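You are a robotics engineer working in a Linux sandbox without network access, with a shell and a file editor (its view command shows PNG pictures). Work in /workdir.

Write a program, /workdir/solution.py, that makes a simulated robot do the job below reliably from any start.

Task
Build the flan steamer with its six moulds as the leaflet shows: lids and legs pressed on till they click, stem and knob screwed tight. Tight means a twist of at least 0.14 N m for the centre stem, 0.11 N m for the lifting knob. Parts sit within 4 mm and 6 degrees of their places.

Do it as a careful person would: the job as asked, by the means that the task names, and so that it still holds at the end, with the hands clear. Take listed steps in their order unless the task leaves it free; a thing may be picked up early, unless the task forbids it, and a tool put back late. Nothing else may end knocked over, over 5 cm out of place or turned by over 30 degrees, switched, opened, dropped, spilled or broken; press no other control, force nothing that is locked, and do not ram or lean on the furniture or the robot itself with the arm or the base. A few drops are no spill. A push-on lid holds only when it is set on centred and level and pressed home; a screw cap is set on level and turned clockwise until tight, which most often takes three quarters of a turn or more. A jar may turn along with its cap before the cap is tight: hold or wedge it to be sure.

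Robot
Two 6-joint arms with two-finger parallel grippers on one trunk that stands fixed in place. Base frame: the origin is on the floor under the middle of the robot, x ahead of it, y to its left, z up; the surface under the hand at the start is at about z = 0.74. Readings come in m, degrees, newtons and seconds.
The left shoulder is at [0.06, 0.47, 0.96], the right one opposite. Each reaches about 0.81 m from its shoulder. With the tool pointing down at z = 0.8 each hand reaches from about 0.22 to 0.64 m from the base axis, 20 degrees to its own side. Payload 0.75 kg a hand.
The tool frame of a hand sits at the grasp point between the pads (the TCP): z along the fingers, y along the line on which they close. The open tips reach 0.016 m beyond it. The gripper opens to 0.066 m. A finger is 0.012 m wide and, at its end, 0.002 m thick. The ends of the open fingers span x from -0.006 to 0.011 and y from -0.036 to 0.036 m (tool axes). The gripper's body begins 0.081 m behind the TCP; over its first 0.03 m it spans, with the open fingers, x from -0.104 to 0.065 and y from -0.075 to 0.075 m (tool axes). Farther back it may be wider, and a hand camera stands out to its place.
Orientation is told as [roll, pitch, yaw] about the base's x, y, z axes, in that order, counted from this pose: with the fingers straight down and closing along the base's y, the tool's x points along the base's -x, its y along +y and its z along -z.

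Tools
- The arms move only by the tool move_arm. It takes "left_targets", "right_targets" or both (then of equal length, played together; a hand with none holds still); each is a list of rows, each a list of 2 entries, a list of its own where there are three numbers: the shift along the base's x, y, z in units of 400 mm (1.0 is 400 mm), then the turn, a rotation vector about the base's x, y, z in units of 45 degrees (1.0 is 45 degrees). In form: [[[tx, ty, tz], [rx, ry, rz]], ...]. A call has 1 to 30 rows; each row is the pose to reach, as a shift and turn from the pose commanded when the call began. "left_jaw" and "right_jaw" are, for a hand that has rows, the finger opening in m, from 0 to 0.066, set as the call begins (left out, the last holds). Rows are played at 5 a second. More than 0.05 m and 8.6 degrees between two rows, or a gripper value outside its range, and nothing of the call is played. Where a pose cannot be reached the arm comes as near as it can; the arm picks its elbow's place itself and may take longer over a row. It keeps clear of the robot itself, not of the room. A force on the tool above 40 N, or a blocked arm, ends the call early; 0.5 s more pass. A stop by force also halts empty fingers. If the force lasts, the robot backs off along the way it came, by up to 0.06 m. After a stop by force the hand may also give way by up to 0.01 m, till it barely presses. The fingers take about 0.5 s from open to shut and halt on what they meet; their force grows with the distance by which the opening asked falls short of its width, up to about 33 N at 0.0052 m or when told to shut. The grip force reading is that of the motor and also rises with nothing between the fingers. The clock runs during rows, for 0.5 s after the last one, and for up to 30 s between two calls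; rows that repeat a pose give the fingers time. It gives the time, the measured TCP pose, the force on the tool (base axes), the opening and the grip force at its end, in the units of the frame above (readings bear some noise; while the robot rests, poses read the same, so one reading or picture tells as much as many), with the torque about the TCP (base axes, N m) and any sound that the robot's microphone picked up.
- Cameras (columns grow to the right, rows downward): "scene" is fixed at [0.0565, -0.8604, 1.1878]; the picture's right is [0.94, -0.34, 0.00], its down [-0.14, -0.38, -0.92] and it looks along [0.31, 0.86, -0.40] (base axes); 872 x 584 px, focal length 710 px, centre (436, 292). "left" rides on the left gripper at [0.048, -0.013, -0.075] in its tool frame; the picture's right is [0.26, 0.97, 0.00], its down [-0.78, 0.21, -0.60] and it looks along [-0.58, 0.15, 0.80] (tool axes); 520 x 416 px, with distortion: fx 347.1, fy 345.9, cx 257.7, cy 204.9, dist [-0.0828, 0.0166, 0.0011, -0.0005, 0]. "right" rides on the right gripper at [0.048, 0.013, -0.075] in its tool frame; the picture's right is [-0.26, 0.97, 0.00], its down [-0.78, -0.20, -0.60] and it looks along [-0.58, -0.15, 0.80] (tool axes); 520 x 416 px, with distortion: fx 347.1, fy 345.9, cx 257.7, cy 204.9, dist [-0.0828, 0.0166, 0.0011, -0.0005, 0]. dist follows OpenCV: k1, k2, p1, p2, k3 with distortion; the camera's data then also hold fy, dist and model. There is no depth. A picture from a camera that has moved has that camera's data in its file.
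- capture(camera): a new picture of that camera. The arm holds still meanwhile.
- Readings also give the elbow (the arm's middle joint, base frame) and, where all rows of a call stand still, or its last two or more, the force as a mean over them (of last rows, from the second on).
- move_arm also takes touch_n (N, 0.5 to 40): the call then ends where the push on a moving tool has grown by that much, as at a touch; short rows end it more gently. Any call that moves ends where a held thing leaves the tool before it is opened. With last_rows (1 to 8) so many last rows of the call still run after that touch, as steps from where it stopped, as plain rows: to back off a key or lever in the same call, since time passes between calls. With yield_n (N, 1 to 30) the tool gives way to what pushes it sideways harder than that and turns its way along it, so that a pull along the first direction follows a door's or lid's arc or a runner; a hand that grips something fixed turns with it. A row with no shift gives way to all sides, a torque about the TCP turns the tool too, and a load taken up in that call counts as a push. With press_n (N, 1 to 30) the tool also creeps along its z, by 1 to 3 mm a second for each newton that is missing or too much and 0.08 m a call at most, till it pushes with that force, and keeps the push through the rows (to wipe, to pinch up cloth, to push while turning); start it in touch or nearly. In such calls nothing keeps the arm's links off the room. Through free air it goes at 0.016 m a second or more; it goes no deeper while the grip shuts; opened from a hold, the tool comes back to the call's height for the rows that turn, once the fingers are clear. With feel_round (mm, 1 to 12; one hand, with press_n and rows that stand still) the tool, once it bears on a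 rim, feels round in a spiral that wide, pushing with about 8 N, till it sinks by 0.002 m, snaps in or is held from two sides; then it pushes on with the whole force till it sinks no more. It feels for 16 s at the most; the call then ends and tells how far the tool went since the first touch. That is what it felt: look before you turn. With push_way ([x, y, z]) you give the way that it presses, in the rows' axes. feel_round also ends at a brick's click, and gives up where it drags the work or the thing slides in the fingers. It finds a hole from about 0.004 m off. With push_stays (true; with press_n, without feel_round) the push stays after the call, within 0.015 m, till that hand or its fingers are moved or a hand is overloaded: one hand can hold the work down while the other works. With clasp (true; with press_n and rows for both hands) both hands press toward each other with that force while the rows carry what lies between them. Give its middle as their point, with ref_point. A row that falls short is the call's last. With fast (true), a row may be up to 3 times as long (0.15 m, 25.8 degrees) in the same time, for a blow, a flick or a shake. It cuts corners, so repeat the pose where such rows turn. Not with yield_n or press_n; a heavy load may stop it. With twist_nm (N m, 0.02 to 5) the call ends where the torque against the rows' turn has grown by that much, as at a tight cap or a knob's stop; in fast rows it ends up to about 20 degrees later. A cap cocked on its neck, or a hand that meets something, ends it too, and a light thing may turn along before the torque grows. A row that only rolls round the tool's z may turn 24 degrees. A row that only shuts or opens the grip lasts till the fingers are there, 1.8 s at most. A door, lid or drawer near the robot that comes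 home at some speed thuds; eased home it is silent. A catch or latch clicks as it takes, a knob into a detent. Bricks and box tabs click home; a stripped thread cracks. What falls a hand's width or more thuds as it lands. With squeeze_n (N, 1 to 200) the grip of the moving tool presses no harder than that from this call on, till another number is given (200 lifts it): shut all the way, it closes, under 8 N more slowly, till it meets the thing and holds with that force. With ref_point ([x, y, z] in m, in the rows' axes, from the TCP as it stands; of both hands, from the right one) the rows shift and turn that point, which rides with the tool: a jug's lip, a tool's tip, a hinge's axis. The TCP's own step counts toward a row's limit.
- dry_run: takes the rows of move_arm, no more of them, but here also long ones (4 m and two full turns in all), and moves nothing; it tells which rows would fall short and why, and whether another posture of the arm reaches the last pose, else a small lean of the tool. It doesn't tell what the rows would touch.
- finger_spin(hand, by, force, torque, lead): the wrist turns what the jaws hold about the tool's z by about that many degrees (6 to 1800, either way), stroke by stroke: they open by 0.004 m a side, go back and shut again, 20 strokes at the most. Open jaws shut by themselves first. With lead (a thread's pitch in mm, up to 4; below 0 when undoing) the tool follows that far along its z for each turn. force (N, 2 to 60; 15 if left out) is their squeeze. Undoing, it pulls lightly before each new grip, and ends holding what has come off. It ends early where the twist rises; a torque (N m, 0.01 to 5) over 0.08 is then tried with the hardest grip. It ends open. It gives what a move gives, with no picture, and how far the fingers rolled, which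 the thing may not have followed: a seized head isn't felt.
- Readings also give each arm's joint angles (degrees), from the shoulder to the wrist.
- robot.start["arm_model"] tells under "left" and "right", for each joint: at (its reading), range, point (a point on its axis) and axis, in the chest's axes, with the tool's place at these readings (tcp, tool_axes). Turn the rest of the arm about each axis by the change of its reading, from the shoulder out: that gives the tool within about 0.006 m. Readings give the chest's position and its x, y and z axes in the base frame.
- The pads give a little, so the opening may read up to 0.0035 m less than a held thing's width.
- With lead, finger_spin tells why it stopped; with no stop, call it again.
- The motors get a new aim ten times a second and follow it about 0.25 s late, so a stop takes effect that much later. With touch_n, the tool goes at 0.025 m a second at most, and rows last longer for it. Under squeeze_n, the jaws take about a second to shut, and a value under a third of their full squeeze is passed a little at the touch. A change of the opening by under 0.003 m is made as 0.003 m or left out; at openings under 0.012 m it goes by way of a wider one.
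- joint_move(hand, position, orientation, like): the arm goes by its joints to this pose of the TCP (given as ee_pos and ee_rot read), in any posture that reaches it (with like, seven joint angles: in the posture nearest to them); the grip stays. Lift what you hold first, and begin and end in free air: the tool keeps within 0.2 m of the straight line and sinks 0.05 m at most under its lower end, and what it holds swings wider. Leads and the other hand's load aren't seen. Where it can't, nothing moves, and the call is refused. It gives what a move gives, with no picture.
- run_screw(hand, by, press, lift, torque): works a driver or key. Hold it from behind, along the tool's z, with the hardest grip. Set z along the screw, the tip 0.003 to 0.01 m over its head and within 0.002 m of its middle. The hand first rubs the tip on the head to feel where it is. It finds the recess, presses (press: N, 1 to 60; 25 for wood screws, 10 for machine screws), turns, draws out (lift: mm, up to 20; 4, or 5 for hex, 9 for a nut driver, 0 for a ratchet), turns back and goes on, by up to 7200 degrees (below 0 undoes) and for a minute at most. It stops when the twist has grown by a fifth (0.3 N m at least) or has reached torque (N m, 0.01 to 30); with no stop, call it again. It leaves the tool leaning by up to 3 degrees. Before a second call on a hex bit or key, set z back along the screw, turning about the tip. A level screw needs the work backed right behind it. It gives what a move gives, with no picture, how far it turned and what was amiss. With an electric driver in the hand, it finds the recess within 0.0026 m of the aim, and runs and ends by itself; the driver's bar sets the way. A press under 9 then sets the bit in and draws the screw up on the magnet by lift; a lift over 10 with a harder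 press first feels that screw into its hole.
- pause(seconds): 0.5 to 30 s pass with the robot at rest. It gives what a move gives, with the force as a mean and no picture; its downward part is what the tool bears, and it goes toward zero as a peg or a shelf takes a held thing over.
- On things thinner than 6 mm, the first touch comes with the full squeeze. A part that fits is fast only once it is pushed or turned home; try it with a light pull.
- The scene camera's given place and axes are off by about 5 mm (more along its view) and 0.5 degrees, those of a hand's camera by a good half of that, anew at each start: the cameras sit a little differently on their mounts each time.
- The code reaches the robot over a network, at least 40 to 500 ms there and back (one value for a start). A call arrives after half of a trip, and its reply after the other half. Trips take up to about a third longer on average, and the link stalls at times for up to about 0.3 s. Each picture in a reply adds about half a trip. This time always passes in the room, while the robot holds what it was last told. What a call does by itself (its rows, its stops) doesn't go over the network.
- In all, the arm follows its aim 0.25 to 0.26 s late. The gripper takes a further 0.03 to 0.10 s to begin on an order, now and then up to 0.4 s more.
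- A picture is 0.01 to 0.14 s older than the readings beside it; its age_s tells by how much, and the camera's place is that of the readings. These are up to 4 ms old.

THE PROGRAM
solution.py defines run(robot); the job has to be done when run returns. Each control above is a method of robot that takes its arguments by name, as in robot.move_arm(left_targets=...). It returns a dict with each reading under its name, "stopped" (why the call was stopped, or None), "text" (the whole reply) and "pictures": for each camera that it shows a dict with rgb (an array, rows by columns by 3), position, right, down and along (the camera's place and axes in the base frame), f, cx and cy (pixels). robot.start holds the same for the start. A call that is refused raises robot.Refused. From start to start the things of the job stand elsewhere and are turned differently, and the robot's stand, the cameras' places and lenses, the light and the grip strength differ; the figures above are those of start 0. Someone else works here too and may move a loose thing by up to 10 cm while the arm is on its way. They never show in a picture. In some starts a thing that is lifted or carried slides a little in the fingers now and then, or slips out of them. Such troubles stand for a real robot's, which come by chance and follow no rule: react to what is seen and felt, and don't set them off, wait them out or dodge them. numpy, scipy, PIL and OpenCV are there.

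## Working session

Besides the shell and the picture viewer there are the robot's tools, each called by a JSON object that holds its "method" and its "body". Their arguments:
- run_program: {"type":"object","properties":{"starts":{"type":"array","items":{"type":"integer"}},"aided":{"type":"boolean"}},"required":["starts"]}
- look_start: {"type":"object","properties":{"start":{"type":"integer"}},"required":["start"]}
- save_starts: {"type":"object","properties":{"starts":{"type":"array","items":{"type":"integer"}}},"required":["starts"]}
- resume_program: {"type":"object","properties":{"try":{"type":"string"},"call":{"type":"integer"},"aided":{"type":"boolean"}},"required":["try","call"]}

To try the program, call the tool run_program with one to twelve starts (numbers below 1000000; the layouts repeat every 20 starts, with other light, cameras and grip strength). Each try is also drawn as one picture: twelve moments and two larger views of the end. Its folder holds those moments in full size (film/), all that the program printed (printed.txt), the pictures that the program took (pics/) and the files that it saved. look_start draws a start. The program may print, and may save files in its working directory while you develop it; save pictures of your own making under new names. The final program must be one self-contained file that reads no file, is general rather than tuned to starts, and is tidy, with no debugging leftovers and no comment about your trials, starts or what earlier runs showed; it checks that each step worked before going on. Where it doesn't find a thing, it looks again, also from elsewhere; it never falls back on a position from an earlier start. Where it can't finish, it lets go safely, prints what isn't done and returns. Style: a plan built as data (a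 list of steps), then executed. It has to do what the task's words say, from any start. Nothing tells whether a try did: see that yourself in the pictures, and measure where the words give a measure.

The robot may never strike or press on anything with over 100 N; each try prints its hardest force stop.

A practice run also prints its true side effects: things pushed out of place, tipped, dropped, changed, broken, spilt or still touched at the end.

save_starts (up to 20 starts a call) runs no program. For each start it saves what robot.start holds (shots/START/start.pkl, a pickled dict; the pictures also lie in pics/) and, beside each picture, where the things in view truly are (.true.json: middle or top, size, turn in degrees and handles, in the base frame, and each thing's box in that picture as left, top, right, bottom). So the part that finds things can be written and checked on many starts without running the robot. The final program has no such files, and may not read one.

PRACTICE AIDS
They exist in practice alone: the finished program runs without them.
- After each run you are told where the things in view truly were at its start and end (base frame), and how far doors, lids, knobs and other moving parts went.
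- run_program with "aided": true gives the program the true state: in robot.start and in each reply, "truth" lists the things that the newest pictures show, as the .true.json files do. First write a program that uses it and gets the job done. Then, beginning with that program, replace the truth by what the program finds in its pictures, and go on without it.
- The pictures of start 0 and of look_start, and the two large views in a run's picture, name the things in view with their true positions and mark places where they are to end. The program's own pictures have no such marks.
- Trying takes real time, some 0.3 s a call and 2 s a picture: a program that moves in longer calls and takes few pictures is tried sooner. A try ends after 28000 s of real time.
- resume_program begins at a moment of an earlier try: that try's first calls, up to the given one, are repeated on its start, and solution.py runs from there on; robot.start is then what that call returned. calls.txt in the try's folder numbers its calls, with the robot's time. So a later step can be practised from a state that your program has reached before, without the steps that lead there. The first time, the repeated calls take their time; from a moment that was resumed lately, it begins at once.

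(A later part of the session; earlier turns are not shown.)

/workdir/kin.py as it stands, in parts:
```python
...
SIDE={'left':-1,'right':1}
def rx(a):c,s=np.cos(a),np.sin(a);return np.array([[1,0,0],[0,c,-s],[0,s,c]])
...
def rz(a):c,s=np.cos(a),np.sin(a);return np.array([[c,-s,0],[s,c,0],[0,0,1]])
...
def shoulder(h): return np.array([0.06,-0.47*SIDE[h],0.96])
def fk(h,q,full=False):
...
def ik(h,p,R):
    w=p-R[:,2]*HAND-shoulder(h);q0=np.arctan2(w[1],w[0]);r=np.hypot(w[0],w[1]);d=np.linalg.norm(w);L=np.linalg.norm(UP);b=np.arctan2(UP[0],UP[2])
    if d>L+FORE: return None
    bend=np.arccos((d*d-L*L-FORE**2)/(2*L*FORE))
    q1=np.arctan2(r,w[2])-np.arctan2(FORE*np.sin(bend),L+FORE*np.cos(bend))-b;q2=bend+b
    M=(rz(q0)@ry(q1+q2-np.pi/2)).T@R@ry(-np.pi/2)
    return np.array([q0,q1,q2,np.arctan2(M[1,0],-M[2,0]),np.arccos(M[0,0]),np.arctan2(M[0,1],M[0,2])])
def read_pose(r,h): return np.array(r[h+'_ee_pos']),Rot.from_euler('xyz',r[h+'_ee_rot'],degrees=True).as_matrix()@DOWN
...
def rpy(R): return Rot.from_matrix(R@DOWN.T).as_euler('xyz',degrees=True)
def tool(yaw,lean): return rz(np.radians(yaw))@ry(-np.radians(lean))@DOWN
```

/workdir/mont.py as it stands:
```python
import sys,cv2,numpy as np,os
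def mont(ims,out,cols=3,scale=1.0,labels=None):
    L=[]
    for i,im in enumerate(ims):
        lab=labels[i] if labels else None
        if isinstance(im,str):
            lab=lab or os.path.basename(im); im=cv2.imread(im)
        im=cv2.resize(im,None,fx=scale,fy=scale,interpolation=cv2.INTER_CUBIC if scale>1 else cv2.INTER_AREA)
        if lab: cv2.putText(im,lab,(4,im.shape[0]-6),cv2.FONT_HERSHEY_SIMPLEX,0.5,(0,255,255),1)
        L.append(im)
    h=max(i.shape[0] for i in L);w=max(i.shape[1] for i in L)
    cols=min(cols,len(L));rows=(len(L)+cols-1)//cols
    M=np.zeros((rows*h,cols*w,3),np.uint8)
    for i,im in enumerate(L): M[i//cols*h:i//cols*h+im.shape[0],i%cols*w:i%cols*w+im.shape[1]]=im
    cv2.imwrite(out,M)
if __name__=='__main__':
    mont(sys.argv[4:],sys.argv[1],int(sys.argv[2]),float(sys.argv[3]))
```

```bash
cd /workdir; cat > explib.py <<'EOF'
class Rig:
    def __init__(s,robot):
        s.robot=robot;s.log=[];s.cmd={};s.pics=[];s.last=robot.start
    def rec(s,h,r,tag):
        s.last=r
        r={k:v for k,v in r.items() if k not in('pictures','truth')}
        s.log.append((h,tag,s.cmd[h].copy(),r))
        if 'reach' in r['text'] or r['stopped']: print(tag,r['stopped'],r['text'][-400:])
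    def jm(s,h,p,R):
        r=s.robot.joint_move(hand=h,position=list(p),orientation=list(rpy(R)));s.cmd[h]=ik(h,np.array(p),R);s.rec(h,r,'jm')
    def goq(s,h,q,tag,hold=0,**kw):
        cmd=s.cmd
        p0,R0=fk(h,cmd[h]);p1,R1=fk(h,q)
        n=int(max(1,np.ceil(np.linalg.norm(p1-p0)/0.03),np.ceil(np.degrees(abs(q-cmd[h]).max())/6),np.ceil(np.degrees(Rot.from_matrix(R1@R0.T).magnitude())/6)))
        rows=[]
        for k in range(1,n+1):
            p,R=fk(h,cmd[h]+(q-cmd[h])*k/n)
            rows.append([list((p-p0)/0.4),list(Rot.from_matrix(R@R0.T).as_rotvec(degrees=True)/45)])
        rows+=[rows[-1]]*hold
        r=s.robot.move_arm(**{h+'_targets':rows},**kw);cmd[h]=q.copy();s.rec(h,r,tag)
    def cap(s,c,tag=''):
        r=s.robot.capture(camera=c)
        s.pics.append(dict(cam=c,tag=tag,pic=r['pictures'][c],truth=r.get('truth'),read={k:v for k,v in s.last.items() if k not in('pictures','truth')}))
    def save(s):
        pickle.dump(s.log,open('log.pkl','wb'));pickle.dump(s.pics,open('pics.pkl','wb'))
def heading(h,p):
    d=np.array(p)-shoulder(h);return np.degrees(np.arctan2(d[1],d[0]))
EOF
cat > exp.py <<'EOF'
def run(robot):
    g=Rig(robot);rng=np.random.default_rng(0)
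    g.jm('left',[0.33,0.25,1.0],tool(-35,0))
    h='right';g.jm(h,[0.29,-0.03,0.90],tool(60,0));q0=g.cmd[h].copy()
    for j in (5,4,2,0):
        q=g.cmd[h].copy();q[j]+=np.radians(2);g.goq(h,q,'j%d'%j,1)
        for k in range(9):
            q=g.cmd[h].copy();q[j]+=np.radians(0.1 if j else 0.04);g.goq(h,q,'j%d'%j,1)
    g.goq(h,ik(h,np.array([0.29,-0.03,0.78]),tool(60,0)),'down',right_jaw=0.0)
    for k in range(1,14):
        g.goq(h,ik(h,np.array([0.29,-0.03,0.78-0.004*k]),tool(60,0)),'p%d'%k,2)
        if k%2==0 or g.last['right_force'][2]>8: g.cap(h,'press')
        if g.last['right_force'][2]>25: break
    for k in range(k-1,2,-1):
        g.goq(h,ik(h,np.array([0.29,-0.03,0.78-0.004*k]),tool(60,0)),'p%d'%k,2)
    g.goq(h,ik(h,np.array([0.29,-0.03,0.9]),tool(60,0)),'up',right_jaw=0.066)
    def views(h,target,n,tag,zmin,dist=(0.13,0.26),spread=110):
        k=0;target=np.array(target);P=[]
        while len(P)<n:
            yaw=heading(h,target)+rng.uniform(-spread,spread)
            R=tool(yaw,rng.uniform(-25,25))@rx(np.radians(rng.uniform(-10,10)))
            a=R@np.array([-0.58,-0.15*SIDE[h],0.8])+0.15*(R@np.array([.78,0,.6]))
            p=target-a*rng.uniform(*dist)-R@np.array([0.048,0.013*SIDE[h],-0.075])
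            q=ik(h,p,R)
            if q is None or q[2]<np.radians(35) or p[2]<zmin or p[0]>0.47 or p[0]<0.26 or q[4]>2.1 or q[4]<0.4: continue
            P.append((yaw,q))
        for yaw,q in sorted(P,key=lambda x:x[0]):
            g.goq(h,q,'view',1);g.cap(h,tag)
    views('right',[0.42,-0.04,0.755],16,'base',0.825)
    g.goq(h,ik(h,np.array([0.36,-0.15,0.95]),tool(20,0)),'view',1)
    for p,yaw,lean in (([0.44,-0.25,0.88],20,0),([0.44,-0.25,0.86],-20,0),([0.44,-0.25,0.86],-70,0),([0.44,-0.22,0.83],-90,10),([0.45,-0.29,0.84],-90,10),([0.42,-0.29,0.83],-90,25),([0.42,-0.29,0.86],-110,25),([0.37,-0.28,0.86],-70,25),([0.37,-0.26,0.83],0,25),([0.37,-0.26,0.96],0,0),([0.31,-0.42,0.96],0,10),([0.33,-0.42,0.86],0,15),([0.33,-0.42,0.96],0,0),([0.39,-0.42,0.95],0,0),([0.33,-0.35,0.96],0,0),([0.33,-0.35,0.82],0,0),([0.29,-0.31,0.82],30,0),([0.33,-0.3,1.0],30,0)):
        g.goq(h,ik(h,np.array(p),tool(yaw,lean)),'view',1);g.cap(h,'tray')
    g.goq('left',ik('left',np.array([0.33,0.05,0.95]),tool(-55,0)),'view',1)
    views('left',[0.42,-0.04,0.755],8,'base',0.835,spread=70)
    views('left',[0.375,0.2,0.77],8,'mould',0.845)
    g.save()
EOF
cat kin.py explib.py exp.py > solution.py
```

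```text
(no output)
```

{"method": "run_program", "body": {"starts": [0], "aided": true}}

```text
start 0: the program ran to its end; ended at 215 s after 165 calls; force stops 0; side effects: none; picture: runs/005_start0/film.png
truly, at the start (base frame, m): steamer base middle [0.423, -0.04, 0.753], turned -102.0 degrees; pudding mould middle [0.644, 0.351, 0.761], turned 42.0 degrees; pudding mould middle [0.475, 0.245, 0.765], turned -90.0 degrees; pudding mould middle [0.475, 0.155, 0.765], turned -90.0 degrees; pudding mould middle [0.342, 0.427, 0.761], turned 44.0 degrees; pudding mould middle [0.375, 0.245, 0.765], turned -90.0 degrees; pudding mould middle [0.375, 0.155, 0.765], turned -90.0 degrees; steamer shelf middle [0.453, -0.261, 0.756], turned -90.0 degrees; mould lid middle [0.298, 0.337, 0.755], turned -13.0 degrees; mould lid middle [0.273, 0.245, 0.755], turned -90.0 degrees; mould lid middle [0.273, 0.153, 0.755], turned -90.0 degrees; mould lid middle [0.286, -0.22, 0.755], turned -90.0 degrees; mould lid middle [0.287, -0.312, 0.755], turned -90.0 degrees; mould lid middle [0.287, -0.404, 0.755], turned -90.0 degrees; shelf leg middle [0.509, -0.379, 0.782], turned -90.0 degrees; shelf leg middle [0.475, -0.423, 0.782], turned -90.0 degrees
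truly, at the end (base frame, m): steamer base middle [0.423, -0.04, 0.753], turned -102.0 degrees; pudding mould middle [0.644, 0.351, 0.761], turned 42.0 degrees; pudding mould middle [0.475, 0.245, 0.765], turned -90.0 degrees; pudding mould middle [0.475, 0.155, 0.765], turned -90.0 degrees; pudding mould middle [0.342, 0.427, 0.761], turned 44.0 degrees; pudding mould middle [0.375, 0.245, 0.765], turned -90.0 degrees; pudding mould middle [0.375, 0.155, 0.765], turned -90.0 degrees; steamer shelf middle [0.453, -0.261, 0.756], turned -90.0 degrees; mould lid middle [0.298, 0.337, 0.755], turned -13.0 degrees; mould lid middle [0.273, 0.245, 0.755], turned -90.0 degrees; mould lid middle [0.273, 0.153, 0.755], turned -90.0 degrees; mould lid middle [0.286, -0.22, 0.755], turned -90.0 degrees; mould lid middle [0.287, -0.312, 0.755], turned -90.0 degrees; mould lid middle [0.287, -0.404, 0.755], turned -90.0 degrees; shelf leg middle [0.509, -0.379, 0.782], turned -90.0 degrees; shelf leg middle [0.475, -0.423, 0.782], turned -90.0 degrees
```

```bash
cd /workdir; cat > a1.py <<'EOF'
from kin import *
import sys
np.set_printoptions(precision=2,suppress=True,linewidth=190,formatter={'float':lambda x:'%.2f'%x})
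L=pickle.load(open(sys.argv[1]+'/log.pkl','rb'))
for j in (5,4,2,0):
    print(j,np.array([np.degrees(c-ik(h,*read_pose(r,h)))[j] for h,tag,c,r in L if tag=='j%d'%j]))
for h,tag,c,r in L:
    if tag[0]=='p':
        p,R=read_pose(r,h);q=ik(h,p,R)
        print(tag,p*1000,'c-q',np.degrees(c-q),r[h+'_force'])
X=[]
for h,tag,c,r in L:
    if tag=='view':
        p,R=read_pose(r,h);q=ik(h,p,R);X.append(np.r_[np.hypot(*(p-R[:,2]*HAND*0.6-shoulder(h))[:2]),np.degrees(c-q)])
X=np.array(X)
for j in range(1,7): print(j,np.sort(X[:,j])[::2])
print(X[np.argsort(X[:,0])][:,[0,2]].T)
EOF
python3 a1.py runs/005_start0; python3 -c "
import pickle,cv2
from mont import mont
P=pickle.load(open('runs/005_start0/pics.pkl','rb'))
print([(i,p['tag']) for i,p in enumerate(P) if i==0 or P[i-1]['tag']!=p['tag']])
T={}
for p in P:
    for t in p['truth']['things'] if isinstance(p['truth'],dict) else p['truth']: T[t['name']]=t
for t in T.values(): print(t)
I=[i for i,p in enumerate(P) if p['tag']=='tray']
mont([P[i]['pic']['rgb'][::-1,::-1,::-1] for i in I[1:9]+I[10:12]+I[15:17]],'tmp/m.png',3,1,[str(i) for i in I[1:9]+I[10:12]+I[15:17]])
"
```

```text
5 [0.17 0.25 0.35 0.04 0.13 0.22 0.33 0.43 0.34 0.43]
4 [0.39 0.30 0.27 0.29 0.32 0.47 0.42 0.18 0.31 0.14]
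2 [-0.14 -0.14 0.02 0.03 0.13 -0.01 -0.13 -0.32 -0.39 -0.32]
0 [0.21 0.17 0.20 0.23 0.23 0.26 0.17 0.20 0.23 0.20]
p1 [289.40 -32.30 772.50] c-q [0.07 -0.41 0.01 -0.03 -0.30 0.09] [0.7, 0.9, 2.6]
p2 [289.30 -32.30 768.30] c-q [0.06 -0.43 0.00 -0.03 -0.27 0.08] [0.6, 1.3, 1.8]
p3 [289.20 -32.60 764.20] c-q [0.07 -0.39 -0.09 -0.03 -0.21 0.09] [0.3, 0.3, 2.1]
p4 [289.20 -32.70 760.10] c-q [0.08 -0.45 0.00 -0.04 -0.35 0.10] [0.1, 1.6, 1.3]
p5 [289.00 -33.00 758.20] c-q [0.07 -0.16 -0.11 -0.04 -0.53 0.09] [-1.8, -2.6, 9.4]
p6 [289.00 -33.00 758.10] c-q [0.07 0.30 -0.12 -0.04 -0.98 0.09] [-2.5, -6.3, 16.0]
p7 [289.10 -32.90 758.00] c-q [0.08 0.73 -0.09 -0.04 -1.45 0.10] [-5.3, -10.2, 21.4]
p8 [289.10 -32.90 758.00] c-q [0.07 1.26 -0.23 -0.03 -1.73 0.09] [-6.6, -14.0, 28.5]
p7 [289.10 -32.90 758.00] c-q [0.07 0.79 -0.20 -0.03 -1.29 0.09] [-6.0, -13.1, 24.2]
p6 [289.10 -32.90 758.10] c-q [0.08 0.27 -0.07 -0.04 -1.00 0.10] [-4.8, -9.3, 18.2]
p5 [289.00 -33.00 758.10] c-q [0.07 -0.17 -0.11 -0.04 -0.52 0.09] [-3.7, -5.8, 11.9]
p4 [288.90 -33.00 758.20] c-q [0.06 -0.61 -0.13 -0.04 -0.06 0.08] [-1.0, -1.5, 5.4]
p3 [288.50 -33.70 758.40] c-q [0.06 -1.02 -0.18 -0.05 0.20 0.09] [0.5, 0.7, 1.2]
1 [-0.26 -0.20 -0.18 -0.14 -0.13 -0.10 -0.07 -0.06 -0.05 -0.04 -0.03 -0.02 0.02 0.02 0.06 0.07 0.10 0.14 0.15 0.17 0.21 0.24 0.25 0.27 0.28 0.31]
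2 [-2.83 -2.69 -2.66 -2.52 -2.45 -2.34 -2.20 -2.13 -1.92 -1.75 -1.58 -1.48 -1.36 -0.62 -0.52 -0.49 -0.45 -0.32 -0.28 -0.25 -0.22 -0.17 -0.15 -0.06 0.00 0.04]
3 [-2.10 -1.47 -1.21 -1.20 -1.05 -1.04 -1.00 -0.94 -0.80 -0.70 -0.56 -0.34 -0.15 -0.14 -0.13 -0.02 0.02 0.08 0.10 0.11 0.11 0.14 0.16 0.20 0.21 0.23]
4 [-0.74 -0.40 -0.37 -0.31 -0.28 -0.27 -0.23 -0.21 -0.19 -0.15 -0.14 -0.13 -0.09 -0.06 -0.05 -0.02 0.02 0.02 0.05 0.06 0.07 0.10 0.13 0.27 0.36 0.44]
5 [-0.63 -0.31 -0.28 -0.23 -0.20 -0.17 -0.15 -0.14 -0.10 -0.08 -0.06 0.00 0.02 0.04 0.14 0.14 0.18 0.33 0.39 0.45 0.48 0.57 0.60 0.61 0.64 0.69]
6 [-0.65 -0.53 -0.43 -0.29 -0.27 -0.25 -0.24 -0.23 -0.21 -0.20 -0.19 -0.12 -0.11 -0.07 -0.05 -0.01 0.04 0.06 0.14 0.14 0.19 0.24 0.25 0.26 0.30 0.40]
[[0.24 0.24 0.27 0.28 0.30 0.30 0.30 0.32 0.33 0.33 0.33 0.37 0.38 0.38 0.38 0.42 0.42 0.43 0.44 0.44 0.44 0.44 0.44 0.44 0.45 0.45 0.45 0.46 0.46 0.47 0.47 0.48 0.49 0.49 0.50 0.50 0.50
  0.50 0.51 0.51 0.53 0.53 0.54 0.55 0.55 0.56 0.56 0.57 0.57 0.57 0.57 0.58]
 [-1.36 0.04 -1.39 -1.58 0.00 -1.48 -1.50 -1.59 -1.75 -0.22 -1.92 -1.75 -2.13 -2.07 -0.26 -2.20 -2.26 -0.15 -2.16 -0.25 -0.16 -0.55 -0.52 -2.34 -0.06 -2.52 -2.41 -0.21 -0.15 -0.25 -0.17
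  -2.52 -2.66 -2.69 -0.32 0.03 -2.64 -2.45 -0.31 -2.68 -2.83 -2.70 -0.04 -0.28 -0.49 -0.49 -0.32 -0.45 0.17 -0.64 -0.48 -0.62]]
[(0, 'press'), (6, 'base'), (22, 'tray'), (40, 'base'), (48, 'mould')]
{'name': 'steamer base', 'centre': [0.423, -0.04, 0.753], 'size': [0.142, 0.155, 0.027], 'yaw': -102.0, 'tilt': 0, 'foot_top_z': [0.74, 0.767]}
{'name': 'pudding mould', 'centre': [0.375, 0.155, 0.765], 'size': [0.054, 0.054, 0.042], 'yaw': -90.0, 'tilt': 0, 'foot_top_z': [0.744, 0.786]}
{'name': 'steamer shelf', 'centre': [0.453, -0.261, 0.756], 'size': [0.142, 0.155, 0.024], 'yaw': -90.0, 'tilt': 0, 'foot_top_z': [0.744, 0.768]}
{'name': 'mould lid', 'centre': [0.287, -0.404, 0.755], 'size': [0.061, 0.061, 0.022], 'yaw': -90.0, 'tilt': 0, 'foot_top_z': [0.744, 0.766]}
{'name': 'shelf leg', 'centre': [0.475, -0.423, 0.782], 'size': [0.014, 0.014, 0.077], 'yaw': -90.0, 'tilt': 0, 'foot_top_z': [0.744, 0.821]}
```

View /workdir/tmp/m.png

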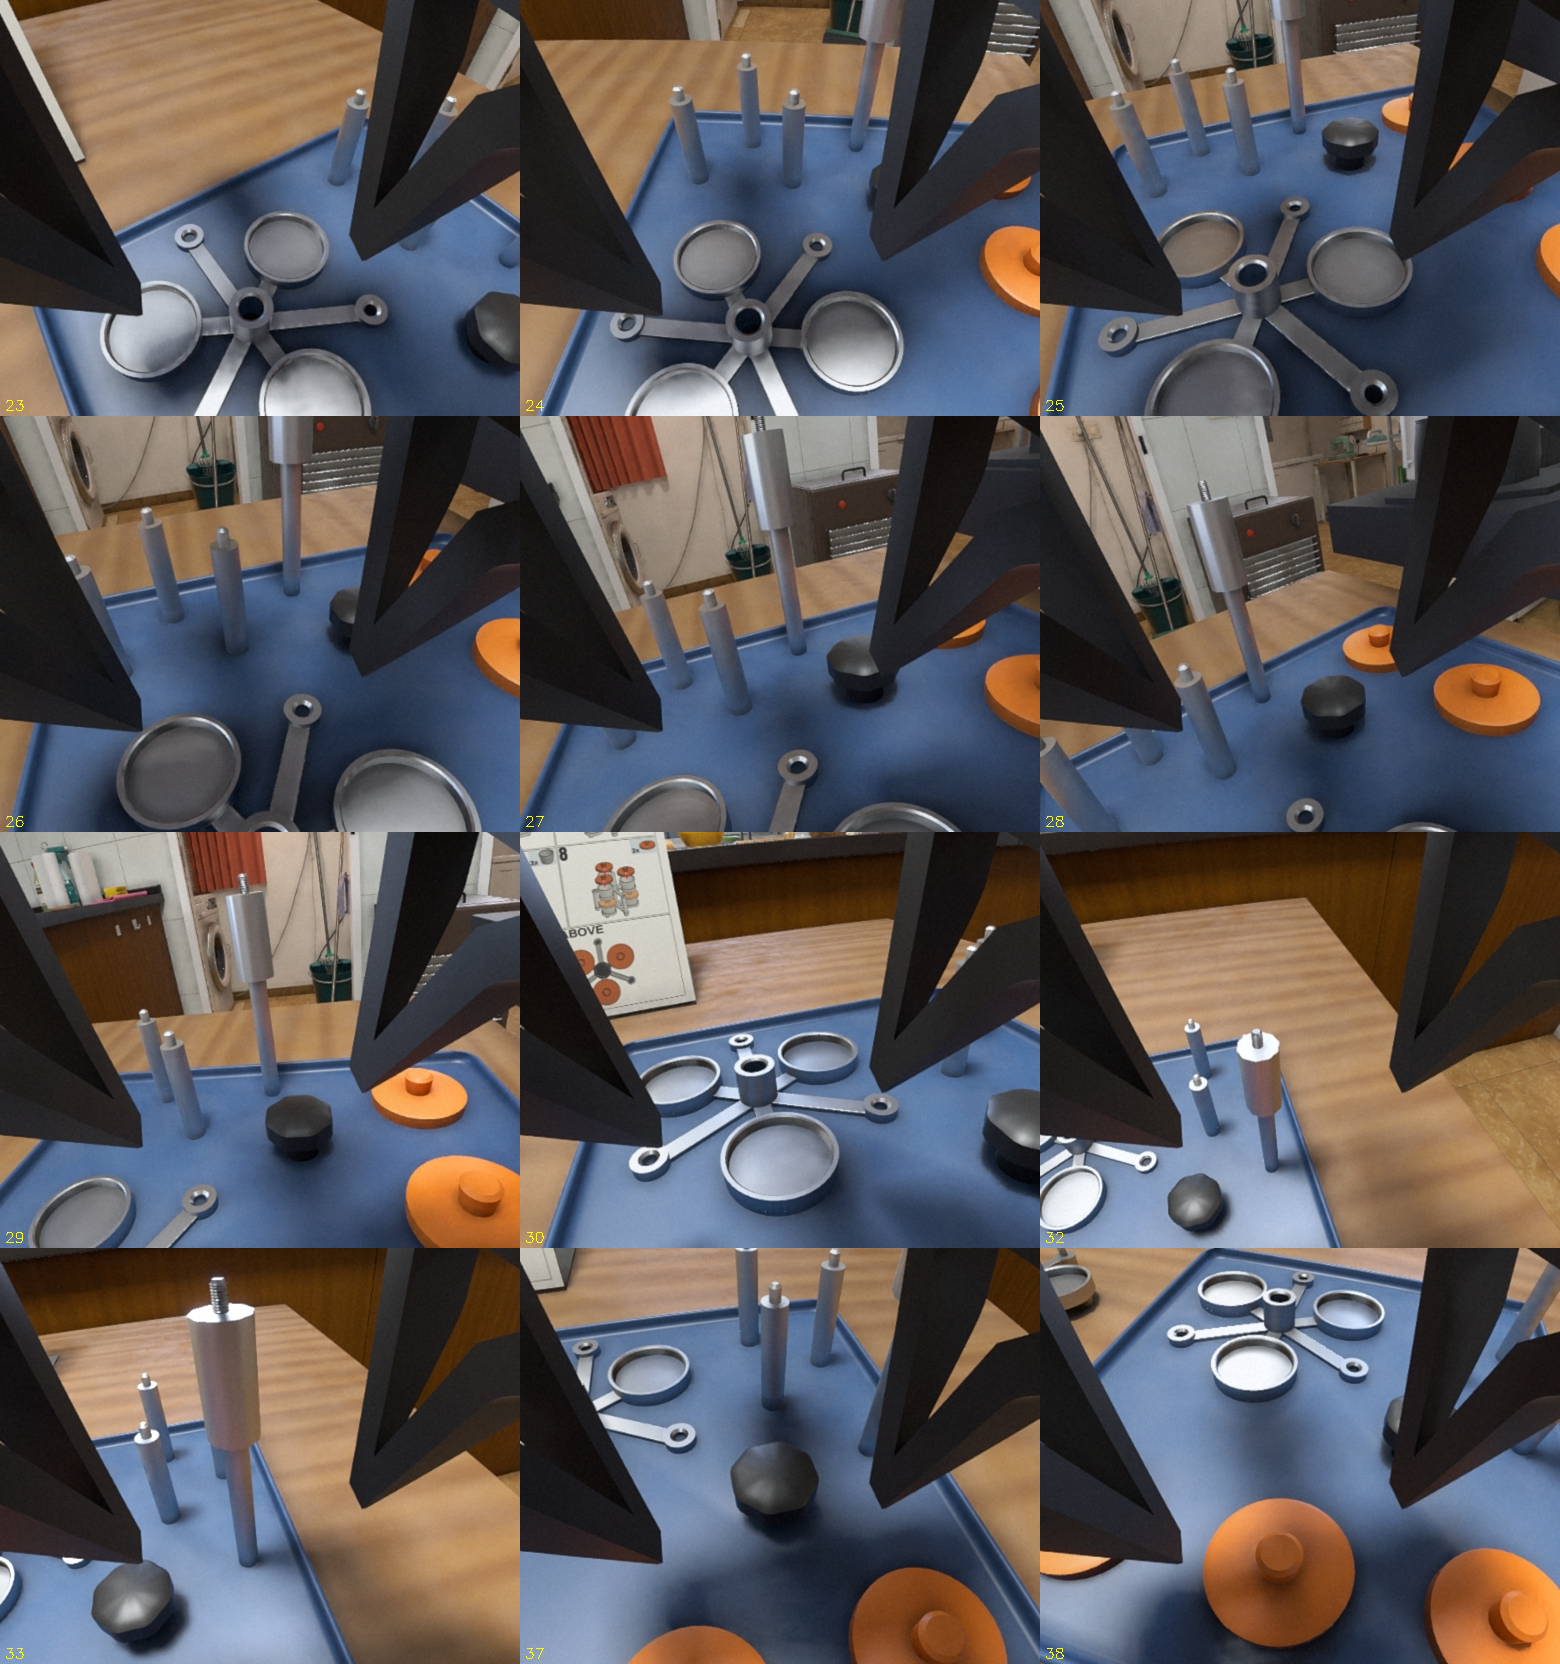

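```bash
cd /workdir
cat > vis0.py <<'EOF'
import cv2
from kin import *
class Cam:
    def __init__(s,pic):
        s.rgb=pic['rgb'];s.p=np.array(pic['position']);s.R=Rot.from_matrix(np.c_[pic['right'],pic['down'],pic['along']]).as_matrix()
        s.p0,s.R0=s.p.copy(),s.R.copy()
        s.f=np.array([pic['f'],pic.get('fy',pic['f'])]);s.c=np.array([pic['cx'],pic['cy']]);s.k=np.array(pic.get('dist',np.zeros(5)))
        im=cv2.GaussianBlur(s.rgb.astype(np.float32),(0,0),0.7)
        s.gx=cv2.Scharr(im,-1,1,0)/32;s.gy=cv2.Scharr(im,-1,0,1)/32
        s.free=np.ones(im.shape[:2],np.uint8)
    def proj(s,X,p=None,R=None):
        Y=(X-(s.p if p is None else p))@(s.R if R is None else R);z=np.maximum(Y[...,2],1e-3)
        x=np.clip(Y[...,0]/z,-2,2);y=np.clip(Y[...,1]/z,-2,2);r=x*x+y*y;k=s.k;d=1+r*(k[0]+r*k[1])
        return np.stack([x*d+2*k[2]*x*y+k[3]*(r+2*x*x),y*d+k[2]*(r+2*y*y)+2*k[3]*x*y],-1)*s.f+s.c
def samp(im,uv,mode=cv2.INTER_LINEAR):
    uv=uv.astype(np.float32)
    return cv2.remap(im,uv[...,0],uv[...,1],mode)
def circle(c,r,z,n,a0=0,a1=2*np.pi):
    a=a0+(np.arange(n)+.5)/n*(a1-a0)
    return np.c_[c[0]+r*np.cos(a),c[1]+r*np.sin(a),np.full(n,z)],np.c_[-np.sin(a),np.cos(a),np.zeros(n)]
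def line(a,b,n):
    a=np.array(a,float);b=np.array(b,float);t=(np.arange(n)+.5)/n
    return a+t[:,None]*(b-a),np.tile((b-a)/np.linalg.norm(b-a),(n,1))
def cat(L): return np.vstack([l[0] for l in L]),np.vstack([l[1] for l in L])
def normals(c,X,T,p=None,R=None):
    u=c.proj(X,p,R);t=c.proj(X+T*1e-4,p,R)-u;t/=np.linalg.norm(t,axis=1,keepdims=True)+1e-12
    return u,np.c_[t[:,1],-t[:,0]]
def resp(c,u,n):
    return np.linalg.norm(samp(c.gx,u)*n[...,:1]+samp(c.gy,u)*n[...,1:],axis=-1)*samp(c.free,u,cv2.INTER_NEAREST)
def match(c,X,T,rad):
    u,n=normals(c,X,T);d=np.arange(-rad-1,rad+1.01,.5)
    g=resp(c,u[:,None]+d[None,:,None]*n[:,None],n[:,None])
    g=cv2.blur(g,(3,1))
    pk=(g[:,1:-1]>g[:,:-2])&(g[:,1:-1]>=g[:,2:])&(g[:,1:-1]>4)
    sc=pk*np.minimum(g[:,1:-1],25)*np.exp(-.5*(d[1:-1]/rad*1.5)**2);i=sc.argmax(1)+1;k=np.arange(len(u))
    a,b,e=g[k,i-1],g[k,i],g[k,i+1];off=d[i]+.25*(a-e)/np.minimum(a-2*b+e,-1e-6)
    w=(sc.max(1)>0)*np.minimum(b/15,1)*(a>0)*(e>0)
    return u+n*np.where(w>0,off,0)[:,None],n,w
def fitcam(c,X,T,rads=(5,4,3,2,2,1.5,1.5)):
    for rad in rads:
        m,n,w=match(c,X,T,rad)
        f=lambda x:((c.proj(X,c.p+x[:3],Rot.from_rotvec(x[3:]).as_matrix()@c.R)-m)*n).sum(1)
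        r=f(np.zeros(6));J=np.array([(f(e*1e-6)-r)/1e-6 for e in np.eye(6)]).T;x=np.zeros(6)
        for it in range(4):
            W=w/(1+((r+J@x)/(rad/3))**2)
            x=-np.linalg.solve(J.T@(J*W[:,None])+np.diag([1e5]*3+[1e3]*3),J.T@(W*r))
        c.p=c.p+x[:3];c.R=Rot.from_rotvec(x[3:]).as_matrix()@c.R
    return (w*(abs(r)<.7)).sum()/max(1,(samp(c.free,c.proj(X)[None],0)>0).sum())
def shift(c,X,T,rad=45):
    u,n=normals(c,X[::2],T[::2]);d=np.mgrid[-rad:rad+1:2,-rad:rad+1:2].reshape(2,-1).T
    sc=np.minimum(resp(c,u[None]+d[:,None],n[None]),20).sum(1);b=d[sc.argmax()]
    m=np.median(u,0);a=np.r_[(m-c.c)/c.f,1];b=np.r_[(m+b-c.c)/c.f,1]
    c.R=c.R@Rot.align_vectors([a],[b])[0].as_matrix()
def draw(c,X,k=2,col=(0,255,0)):
    im=cv2.resize(np.ascontiguousarray(c.rgb[...,::-1]),None,fx=k,fy=k,interpolation=cv2.INTER_CUBIC)
    for u in ((c.proj(X)+.5)*k-.5).round().astype(int):
        if 0<=u[0]<im.shape[1] and 0<=u[1]<im.shape[0]: im[u[1],u[0]]=col
    return im
def finger_mask(P,h):
    m=np.max([p['pic']['rgb'].max(2) for p in P if p['cam']==h and p['tag']!='press'],0)
    return cv2.erode((m>90).astype(np.uint8),np.ones((7,7),np.uint8))
EOF
cat > g1.py <<'EOF'
from vis0 import *
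from mont import mont
np.set_printoptions(precision=2,suppress=True,linewidth=190)
P=pickle.load(open('runs/005_start0/pics.pkl','rb'));M={h:finger_mask(P,h) for h in SIDE}
def base(g):
    L=[]
    for k in range(3):
        R=rz(k*2*np.pi/3)
        l=[circle((-g['Rc'],0),g['ro'],g['zr'],60),circle((-g['Rc'],0),g['ri'],g['zr'],50),circle((g['Rp'],0),g['re'],g['za'],16,-2.4,2.4)]
        for s in(-1,1): l+=[line((16,s*g['w'],g['za']),(64,s*g['w'],g['za']),20)]
        L+=[(a@R.T/1000,b@R.T) for a,b in l]
    return cat(L)
g=dict(Rc=50,ro=24,ri=21.5,zr=19,Rp=73,re=8,za=15,w=4.5)
X,T=base(g);R=rz(np.radians(-12));X=X@R.T+[0.4196,-0.0393,0.74];T=T@R.T
ims=[]
for i,p in enumerate(P):
    if p['tag']!='base':continue
    c=Cam(p['pic']);c.free=M[p['cam']]
    shift(c,X,T);s=fitcam(c,X,T,(10,8,6,5,4,3,2,2,1.5,1.5))
    print(i,p['cam'][0],round(s,2),(c.p-c.p0)*1000,Rot.from_matrix(c.R@c.R0.T).as_rotvec(degrees=True),p['read'][p['cam']+'_ee_rot'])
    ims.append(draw(c,X,1)[::-1,::-1])
mont(ims[::2],'tmp/m.png',3,1)
EOF
python3 g1.py
```

```text
6 r 0.44 [ 2.05  3.15 -5.72] [-2.69 -0.96 -2.41] [3.2, -7.6, -42.1]
7 r 0.53 [ 0.34  2.6  -6.55] [-2.6  -2.1  -1.71] [-1.2, -0.4, -1.4]
8 r 0.51 [ 1.9   1.56 -5.21] [-1.71 -1.53 -1.04] [3.9, -6.6, 5.5]
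9 r 0.51 [-1.74  2.75 -7.89] [-2.65 -3.48 -1.96] [-9.8, 4.4, 15.6]
10 r 0.44 [ 6.8   0.81 -0.84] [-0.19  0.8   0.62] [4.4, -17.1, 26.3]
11 r 0.42 [ 8.4   0.85 -4.06] [-0.22  0.84  0.79] [8.1, -18.5, 29.9]
12 r 0.43 [ 3.42  2.35 -3.81] [-1.18 -1.94 -0.67] [-4.4, -10.9, 31.3]
13 r 0.42 [ 1.18  0.01 -5.24] [-0.13 -0.06  0.47] [9.5, -16.3, 31.5]
14 r 0.53 [-5.76 11.02 -4.61] [-4.2  -4.57 -1.98] [-1.3, 9.8, 65.3]
15 r 0.6 [ 0.04  7.91 -3.54] [-1.81 -3.27 -1.45] [-8.9, 8.4, 75.0]
16 r 0.39 [-3.02 10.39 -1.  ] [-2.86 -2.02 -1.31] [-3.6, -7.0, 90.6]
17 r 0.54 [ 1.53  9.24 -1.43] [-2.54 -1.22 -0.94] [0.3, 0.5, 106.5]
18 r 0.42 [-7.11  7.27  2.67] [-2.86 -3.28 -1.54] [5.1, -2.5, 118.1]
19 r 0.43 [-1.4  10.2  -0.97] [-3.38  0.14 -0.08] [0.8, -19.9, 118.0]
20 r 0.38 [-3.71 11.17  2.26] [-3.   -1.43 -0.8 ] [-6.7, -5.6, 119.6]
21 r 0.4 [ 3.01  7.06 -5.84] [-1.61  0.61 -0.94] [5.2, -2.1, 129.8]
40 l 0.44 [-1.39 -1.   -8.67] [ 0.59  0.52 -3.05] [-7.3, -9.5, -105.0]
41 l 0.4 [ 5.09 -6.41 -4.05] [ 1.65  1.5  -4.48] [-1.8, -13.5, -96.8]
42 l 0.66 [-1.83 -2.14  0.3 ] [ 2.39 -0.72 -2.38] [-0.4, 4.3, -71.7]
43 l 0.29 [ 6.22 -2.   -0.23] [-0.09  0.01 -1.98] [8.6, -11.4, -53.8]
44 l 0.44 [-2.57  2.14 -2.43] [ 1.38 -2.15 -2.73] [6.3, -2.8, -46.4]
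45 l 0.3 [ 7.82  3.1  -2.66] [-0.95  0.27 -3.85] [-7.0, -20.8, -32.2]
46 l 0.45 [ -4.75  -1.98 -10.29] [ 3.01 -3.27 -2.51] [-2.3, -4.6, -11.0]
47 l 0.45 [-4.32 14.24 -4.12] [-1.4  -2.05 -3.28] [-7.2, 1.9, -2.9]
```

View /workdir/tmp/m.png

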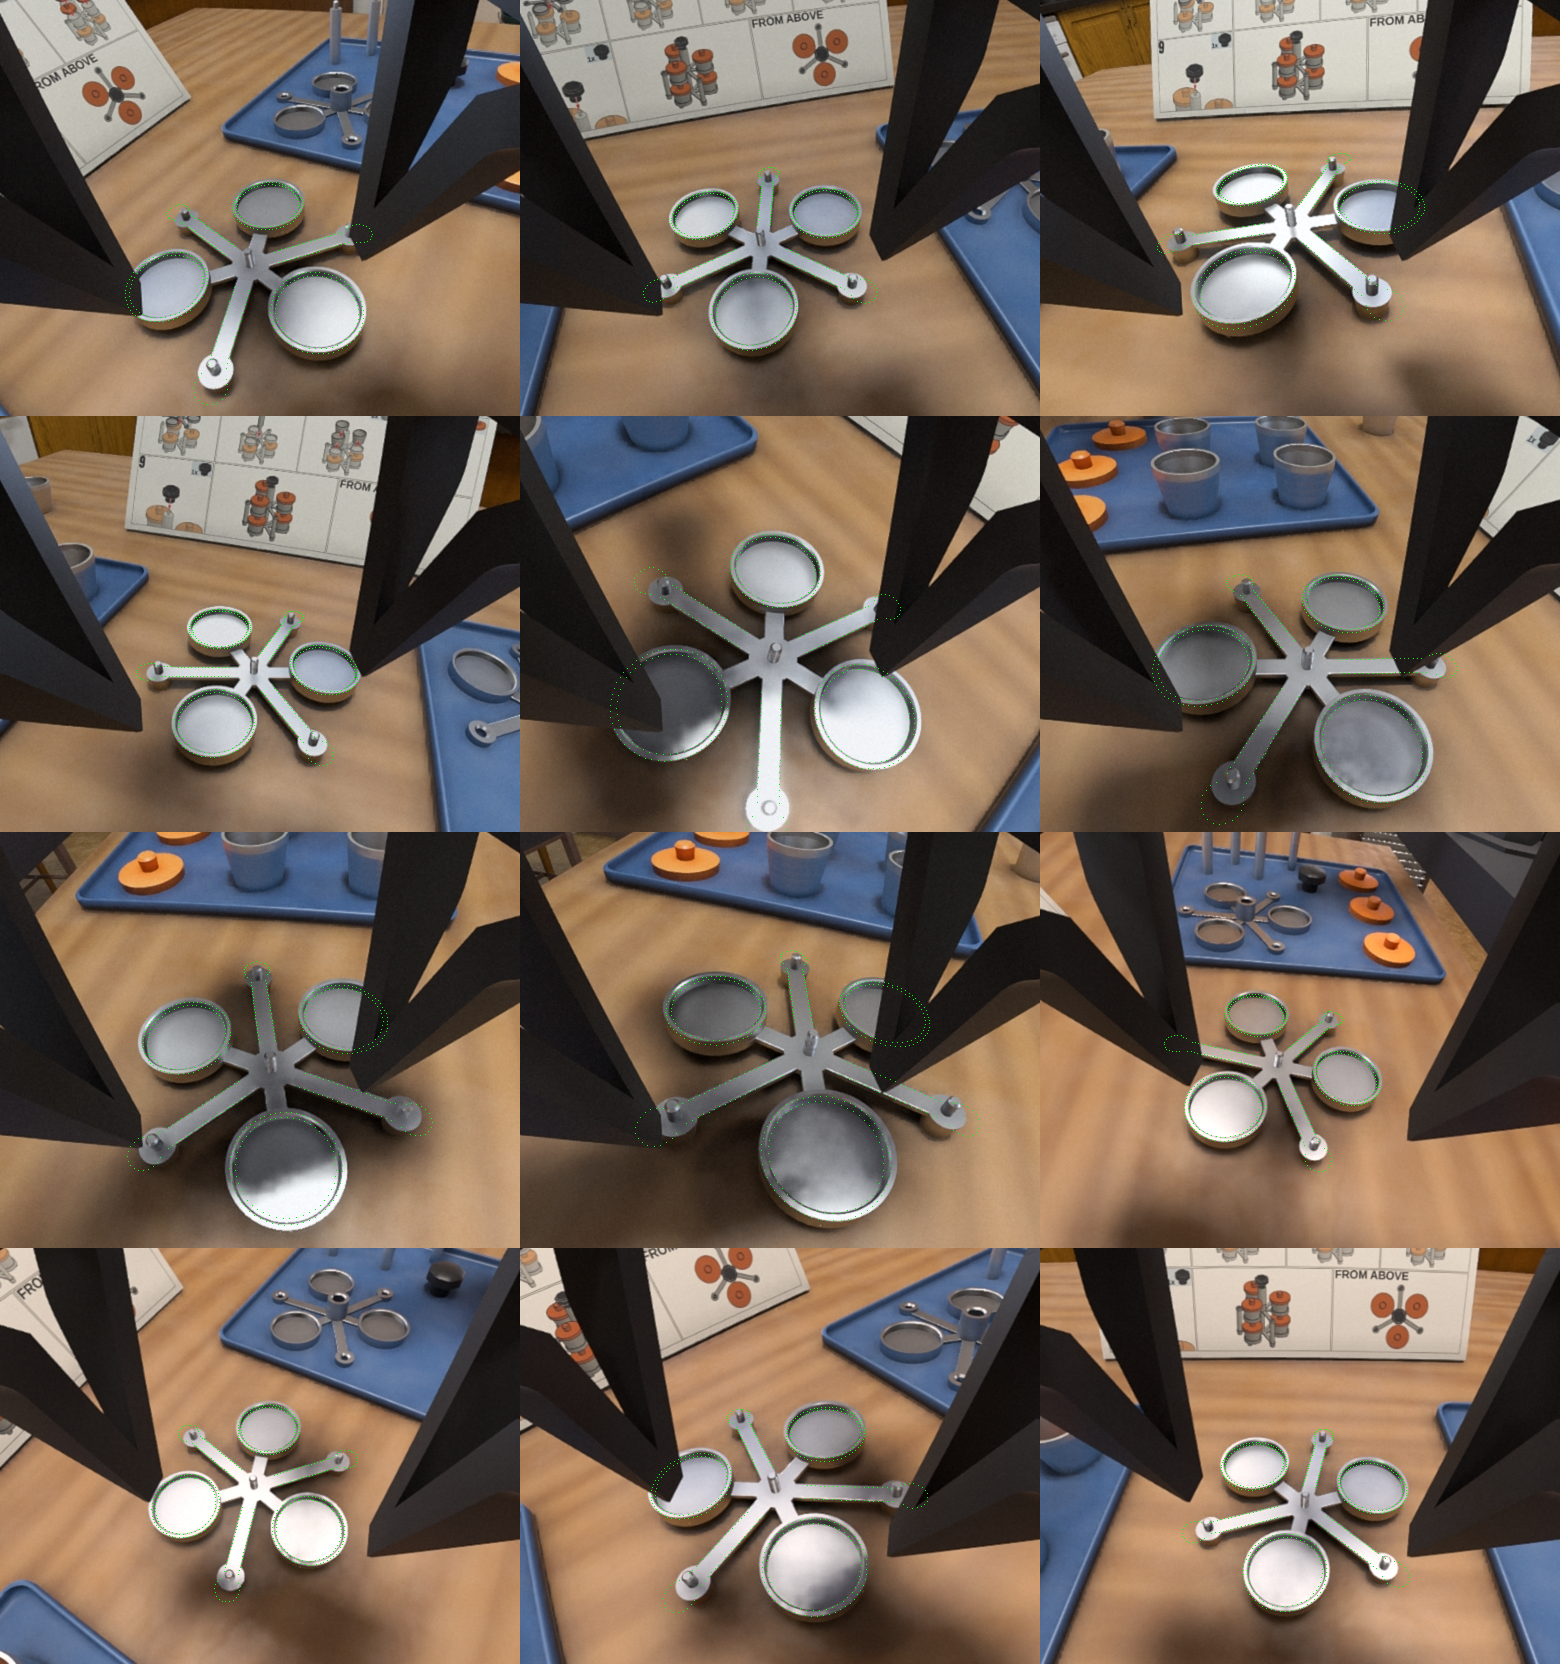

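```bash
cd /workdir; cat >> vis0.py <<'EOF'
def joint(C,model,g,free,rads=(3,2,2,1.5,1.5,1.2,1.2),verbose=True):
    """joint fit of cameras and model parameters; model(g,c)->X,T"""
    for rad in rads:
        K=len(free);H=np.eye(K)*0.5;b=np.zeros(K);keep=[]
        for c in C:
            X,T=model(g,c);m,n,w=match(c,X,T,rad)
            if hasattr(c,'vis'): w=w*c.vis
            f=lambda x,X:((c.proj(X,c.p+x[:3],Rot.from_rotvec(x[3:]).as_matrix()@c.R)-m)*n).sum(1)
            r=f(np.zeros(6),X);J=np.array([(f(e*1e-6,X)-r)/1e-6 for e in np.eye(6)]).T
            G=np.array([(f(np.zeros(6),model({**g,k:g[k]+1e-3},c)[0])-r)/1e-3 for k in free]).T
            W=w/(1+(r/(rad/3))**2);A=np.linalg.inv(J.T@(J*W[:,None])+np.diag([1e5]*3+[1e3]*3));B=J.T@(G*W[:,None]);e=J.T@(W*r)
            H+=G.T@(G*W[:,None])-B.T@A@B;b+=G.T@(W*r)-B.T@A@e;keep.append((A,B,e))
        d=-np.linalg.solve(H,b)
        for k,v in zip(free,d): g[k]+=v
        for c,(A,B,e) in zip(C,keep):
            x=-A@(e+B@d);c.p=c.p+x[:3];c.R=Rot.from_rotvec(x[3:]).as_matrix()@c.R
    if verbose: print({k:round(float(v),2) for k,v in g.items()})
def accum(C,centres,z0,rr,zz,n=48,half=None):
    A=np.zeros((len(zz),len(rr)));a=np.arange(n)/n*2*np.pi
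    Z,Rr,Aa=np.meshgrid(zz/1000+z0,rr/1000,a,indexing='ij');T=np.stack([-np.sin(Aa),np.cos(Aa),0*Aa],-1).reshape(-1,3)
    for c in C:
        for ce in centres:
            X=np.stack([ce[0]+Rr*np.cos(Aa),ce[1]+Rr*np.sin(Aa),Z],-1).reshape(-1,3)
            u,nn=normals(c,X,T);A+=np.sqrt(resp(c,u.reshape(len(zz),-1,2),nn.reshape(len(zz),-1,2))).reshape(len(zz),len(rr),n).mean(2)
    return A
def showacc(A,rr,zz,k=4):
    A=(A-np.percentile(A,30))/(A.max()-np.percentile(A,30));im=cv2.applyColorMap((np.clip(A,0,1)*255).astype(np.uint8)[::-1],cv2.COLORMAP_TURBO)
    im=cv2.resize(im,None,fx=k,fy=k,interpolation=cv2.INTER_CUBIC)
    for i,r in enumerate(rr):
        if abs(r/2-round(r/2))<1e-6: cv2.line(im,(i*k+k//2,0),(i*k+k//2,im.shape[0]),(128,128,128));cv2.putText(im,'%d'%round(r),(i*k,10),0,.35,(255,255,255))
    for i,z in enumerate(zz[::-1]):
        if abs(z/2-round(z/2))<1e-6: cv2.line(im,(0,i*k+k//2),(im.shape[1],i*k+k//2),(128,128,128));cv2.putText(im,'%d'%round(z),(0,i*k),0,.35,(255,255,255))
    return im
EOF
cat > g1.py <<'EOF'
from vis0 import *
from mont import mont
np.set_printoptions(precision=2,suppress=True,linewidth=190)
P=pickle.load(open('runs/005_start0/pics.pkl','rb'));M={h:finger_mask(P,h) for h in SIDE}
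O=np.array([0.4235,-0.04,0.74]);R0=rz(np.radians(-12))
def base(g,c=None):
    L=[]
    for k in range(3):
        R=R0@rz(k*2*np.pi/3)
        l=[circle((-g['Rc'],0),g['ro'],g['zr'],70),circle((g['Rp'],0),g['re'],g['za'],20,-2.4,2.4)]
        for s in(-1,1): l+=[line((14,s*g['w'],g['za']),(62,s*g['w'],g['za']),20),line((-13,s*g['w'],g['za']),(-22,s*g['w'],g['za']),4)]
        L+=[(a@R.T/1000+O,b@R.T) for a,b in l]
    return cat(L)
g=dict(Rc=52,ro=26,zr=19,Rp=70,re=7.5,za=15,w=4.5)
X,T=base(g);C=[]
for i,p in enumerate(P):
    if p['tag']!='base':continue
    c=Cam(p['pic']);c.free=M[p['cam']];c.i=i
    shift(c,X,T);s=fitcam(c,X,T,(10,8,6,5,4,3,3));C.append(c)
for k in range(3): joint(C,base,g,['ro','zr','Rp','re','w'])
X,T=base(g)
for c in C: print(c.i,round(fitcam(c,X,T,(1.5,)),2),(c.p-c.p0)*1000,Rot.from_matrix(c.R@c.R0.T).as_rotvec(degrees=True))
zz=np.arange(-2,30,.2);ims=[]
for R,rr in ((-g['Rc'],np.arange(16,29,.2)),(g['Rp'],np.arange(0.2,10,.2)),(0,np.arange(.2,14,.2))):
    ims.append(showacc(accum(C,[O+R0@rz(k*2*np.pi/3)@[R/1000,0,0] for k in range(3 if R else 1)],.74,rr,zz,24),rr,zz))
big=[draw(C[k],X,3)[::-1,::-1][450:1090,300:1200] for k in (4,)]
cv2.imwrite('tmp/m.png',np.hstack(ims+big))
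EOF
python3 g1.py
```

```text
{'Rc': 52.0, 'ro': 25.94, 'zr': 20.6, 'Rp': 68.18, 're': 9.05, 'za': 15.0, 'w': 5.02}
{'Rc': 52.0, 'ro': 26.11, 'zr': 22.27, 'Rp': 67.96, 're': 9.09, 'za': 15.0, 'w': 5.0}
{'Rc': 52.0, 'ro': 26.13, 'zr': 22.34, 'Rp': 68.02, 're': 9.08, 'za': 15.0, 'w': 5.0}
6 0.93 [-3.77  4.68 -0.  ] [-2.12 -2.77 -2.02]
7 0.97 [-2.    2.26  0.51] [-2.31 -2.45 -1.66]
8 0.97 [-1.79  1.13  1.11] [-1.77 -2.   -1.1 ]
9 0.96 [-1.87  3.29  1.45] [-2.42 -3.08 -2.01]
10 0.96 [-2.02  1.05  1.8 ] [-1.16 -1.28 -0.31]
11 0.96 [-1.57  0.06  1.65] [-1.27 -0.79 -0.19]
12 0.97 [-0.    1.36  2.3 ] [-1.26 -2.28 -0.96]
13 0.96 [-2.07  0.57  1.48] [-1.55 -0.72 -0.29]
14 0.95 [-0.29  3.76  4.09] [-2.58 -2.91 -1.58]
15 0.97 [1.15 3.67 5.13] [-1.67 -2.97 -1.3 ]
16 0.89 [0.98 2.37 4.52] [-1.88 -1.43 -0.81]
17 0.97 [1.09 3.84 5.79] [-2.42 -2.07 -1.38]
18 0.95 [0.92 4.19 5.48] [-2.73 -1.98 -1.44]
19 0.85 [1.7  2.54 3.49] [-2.98 -0.15 -0.47]
20 0.91 [0.77 4.38 5.41] [-2.12 -1.21 -0.71]
21 0.97 [0.75 4.95 6.15] [-2.82 -2.1  -1.61]
40 0.92 [2.25 0.89 6.71] [ 2.25 -0.2  -3.22]
41 0.81 [2.93 0.97 5.95] [ 2.17 -0.14 -4.13]
42 0.97 [1.24 1.34 8.7 ] [ 2.22 -0.32 -2.55]
43 0.33 [ 9.19  7.11 12.3 ] [-2.16  2.9  -2.27]
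44 0.34 [14.83 13.78 20.66] [-2.57  4.81 -2.17]
45 0.36 [ 7.89  5.67 10.11] [-2.19  2.59 -2.6 ]
46 0.39 [10.68 16.11 24.98] [-2.36  2.95 -2.16]
47 0.98 [-1.96  1.06  5.23] [ 2.07 -1.02 -2.96]
```

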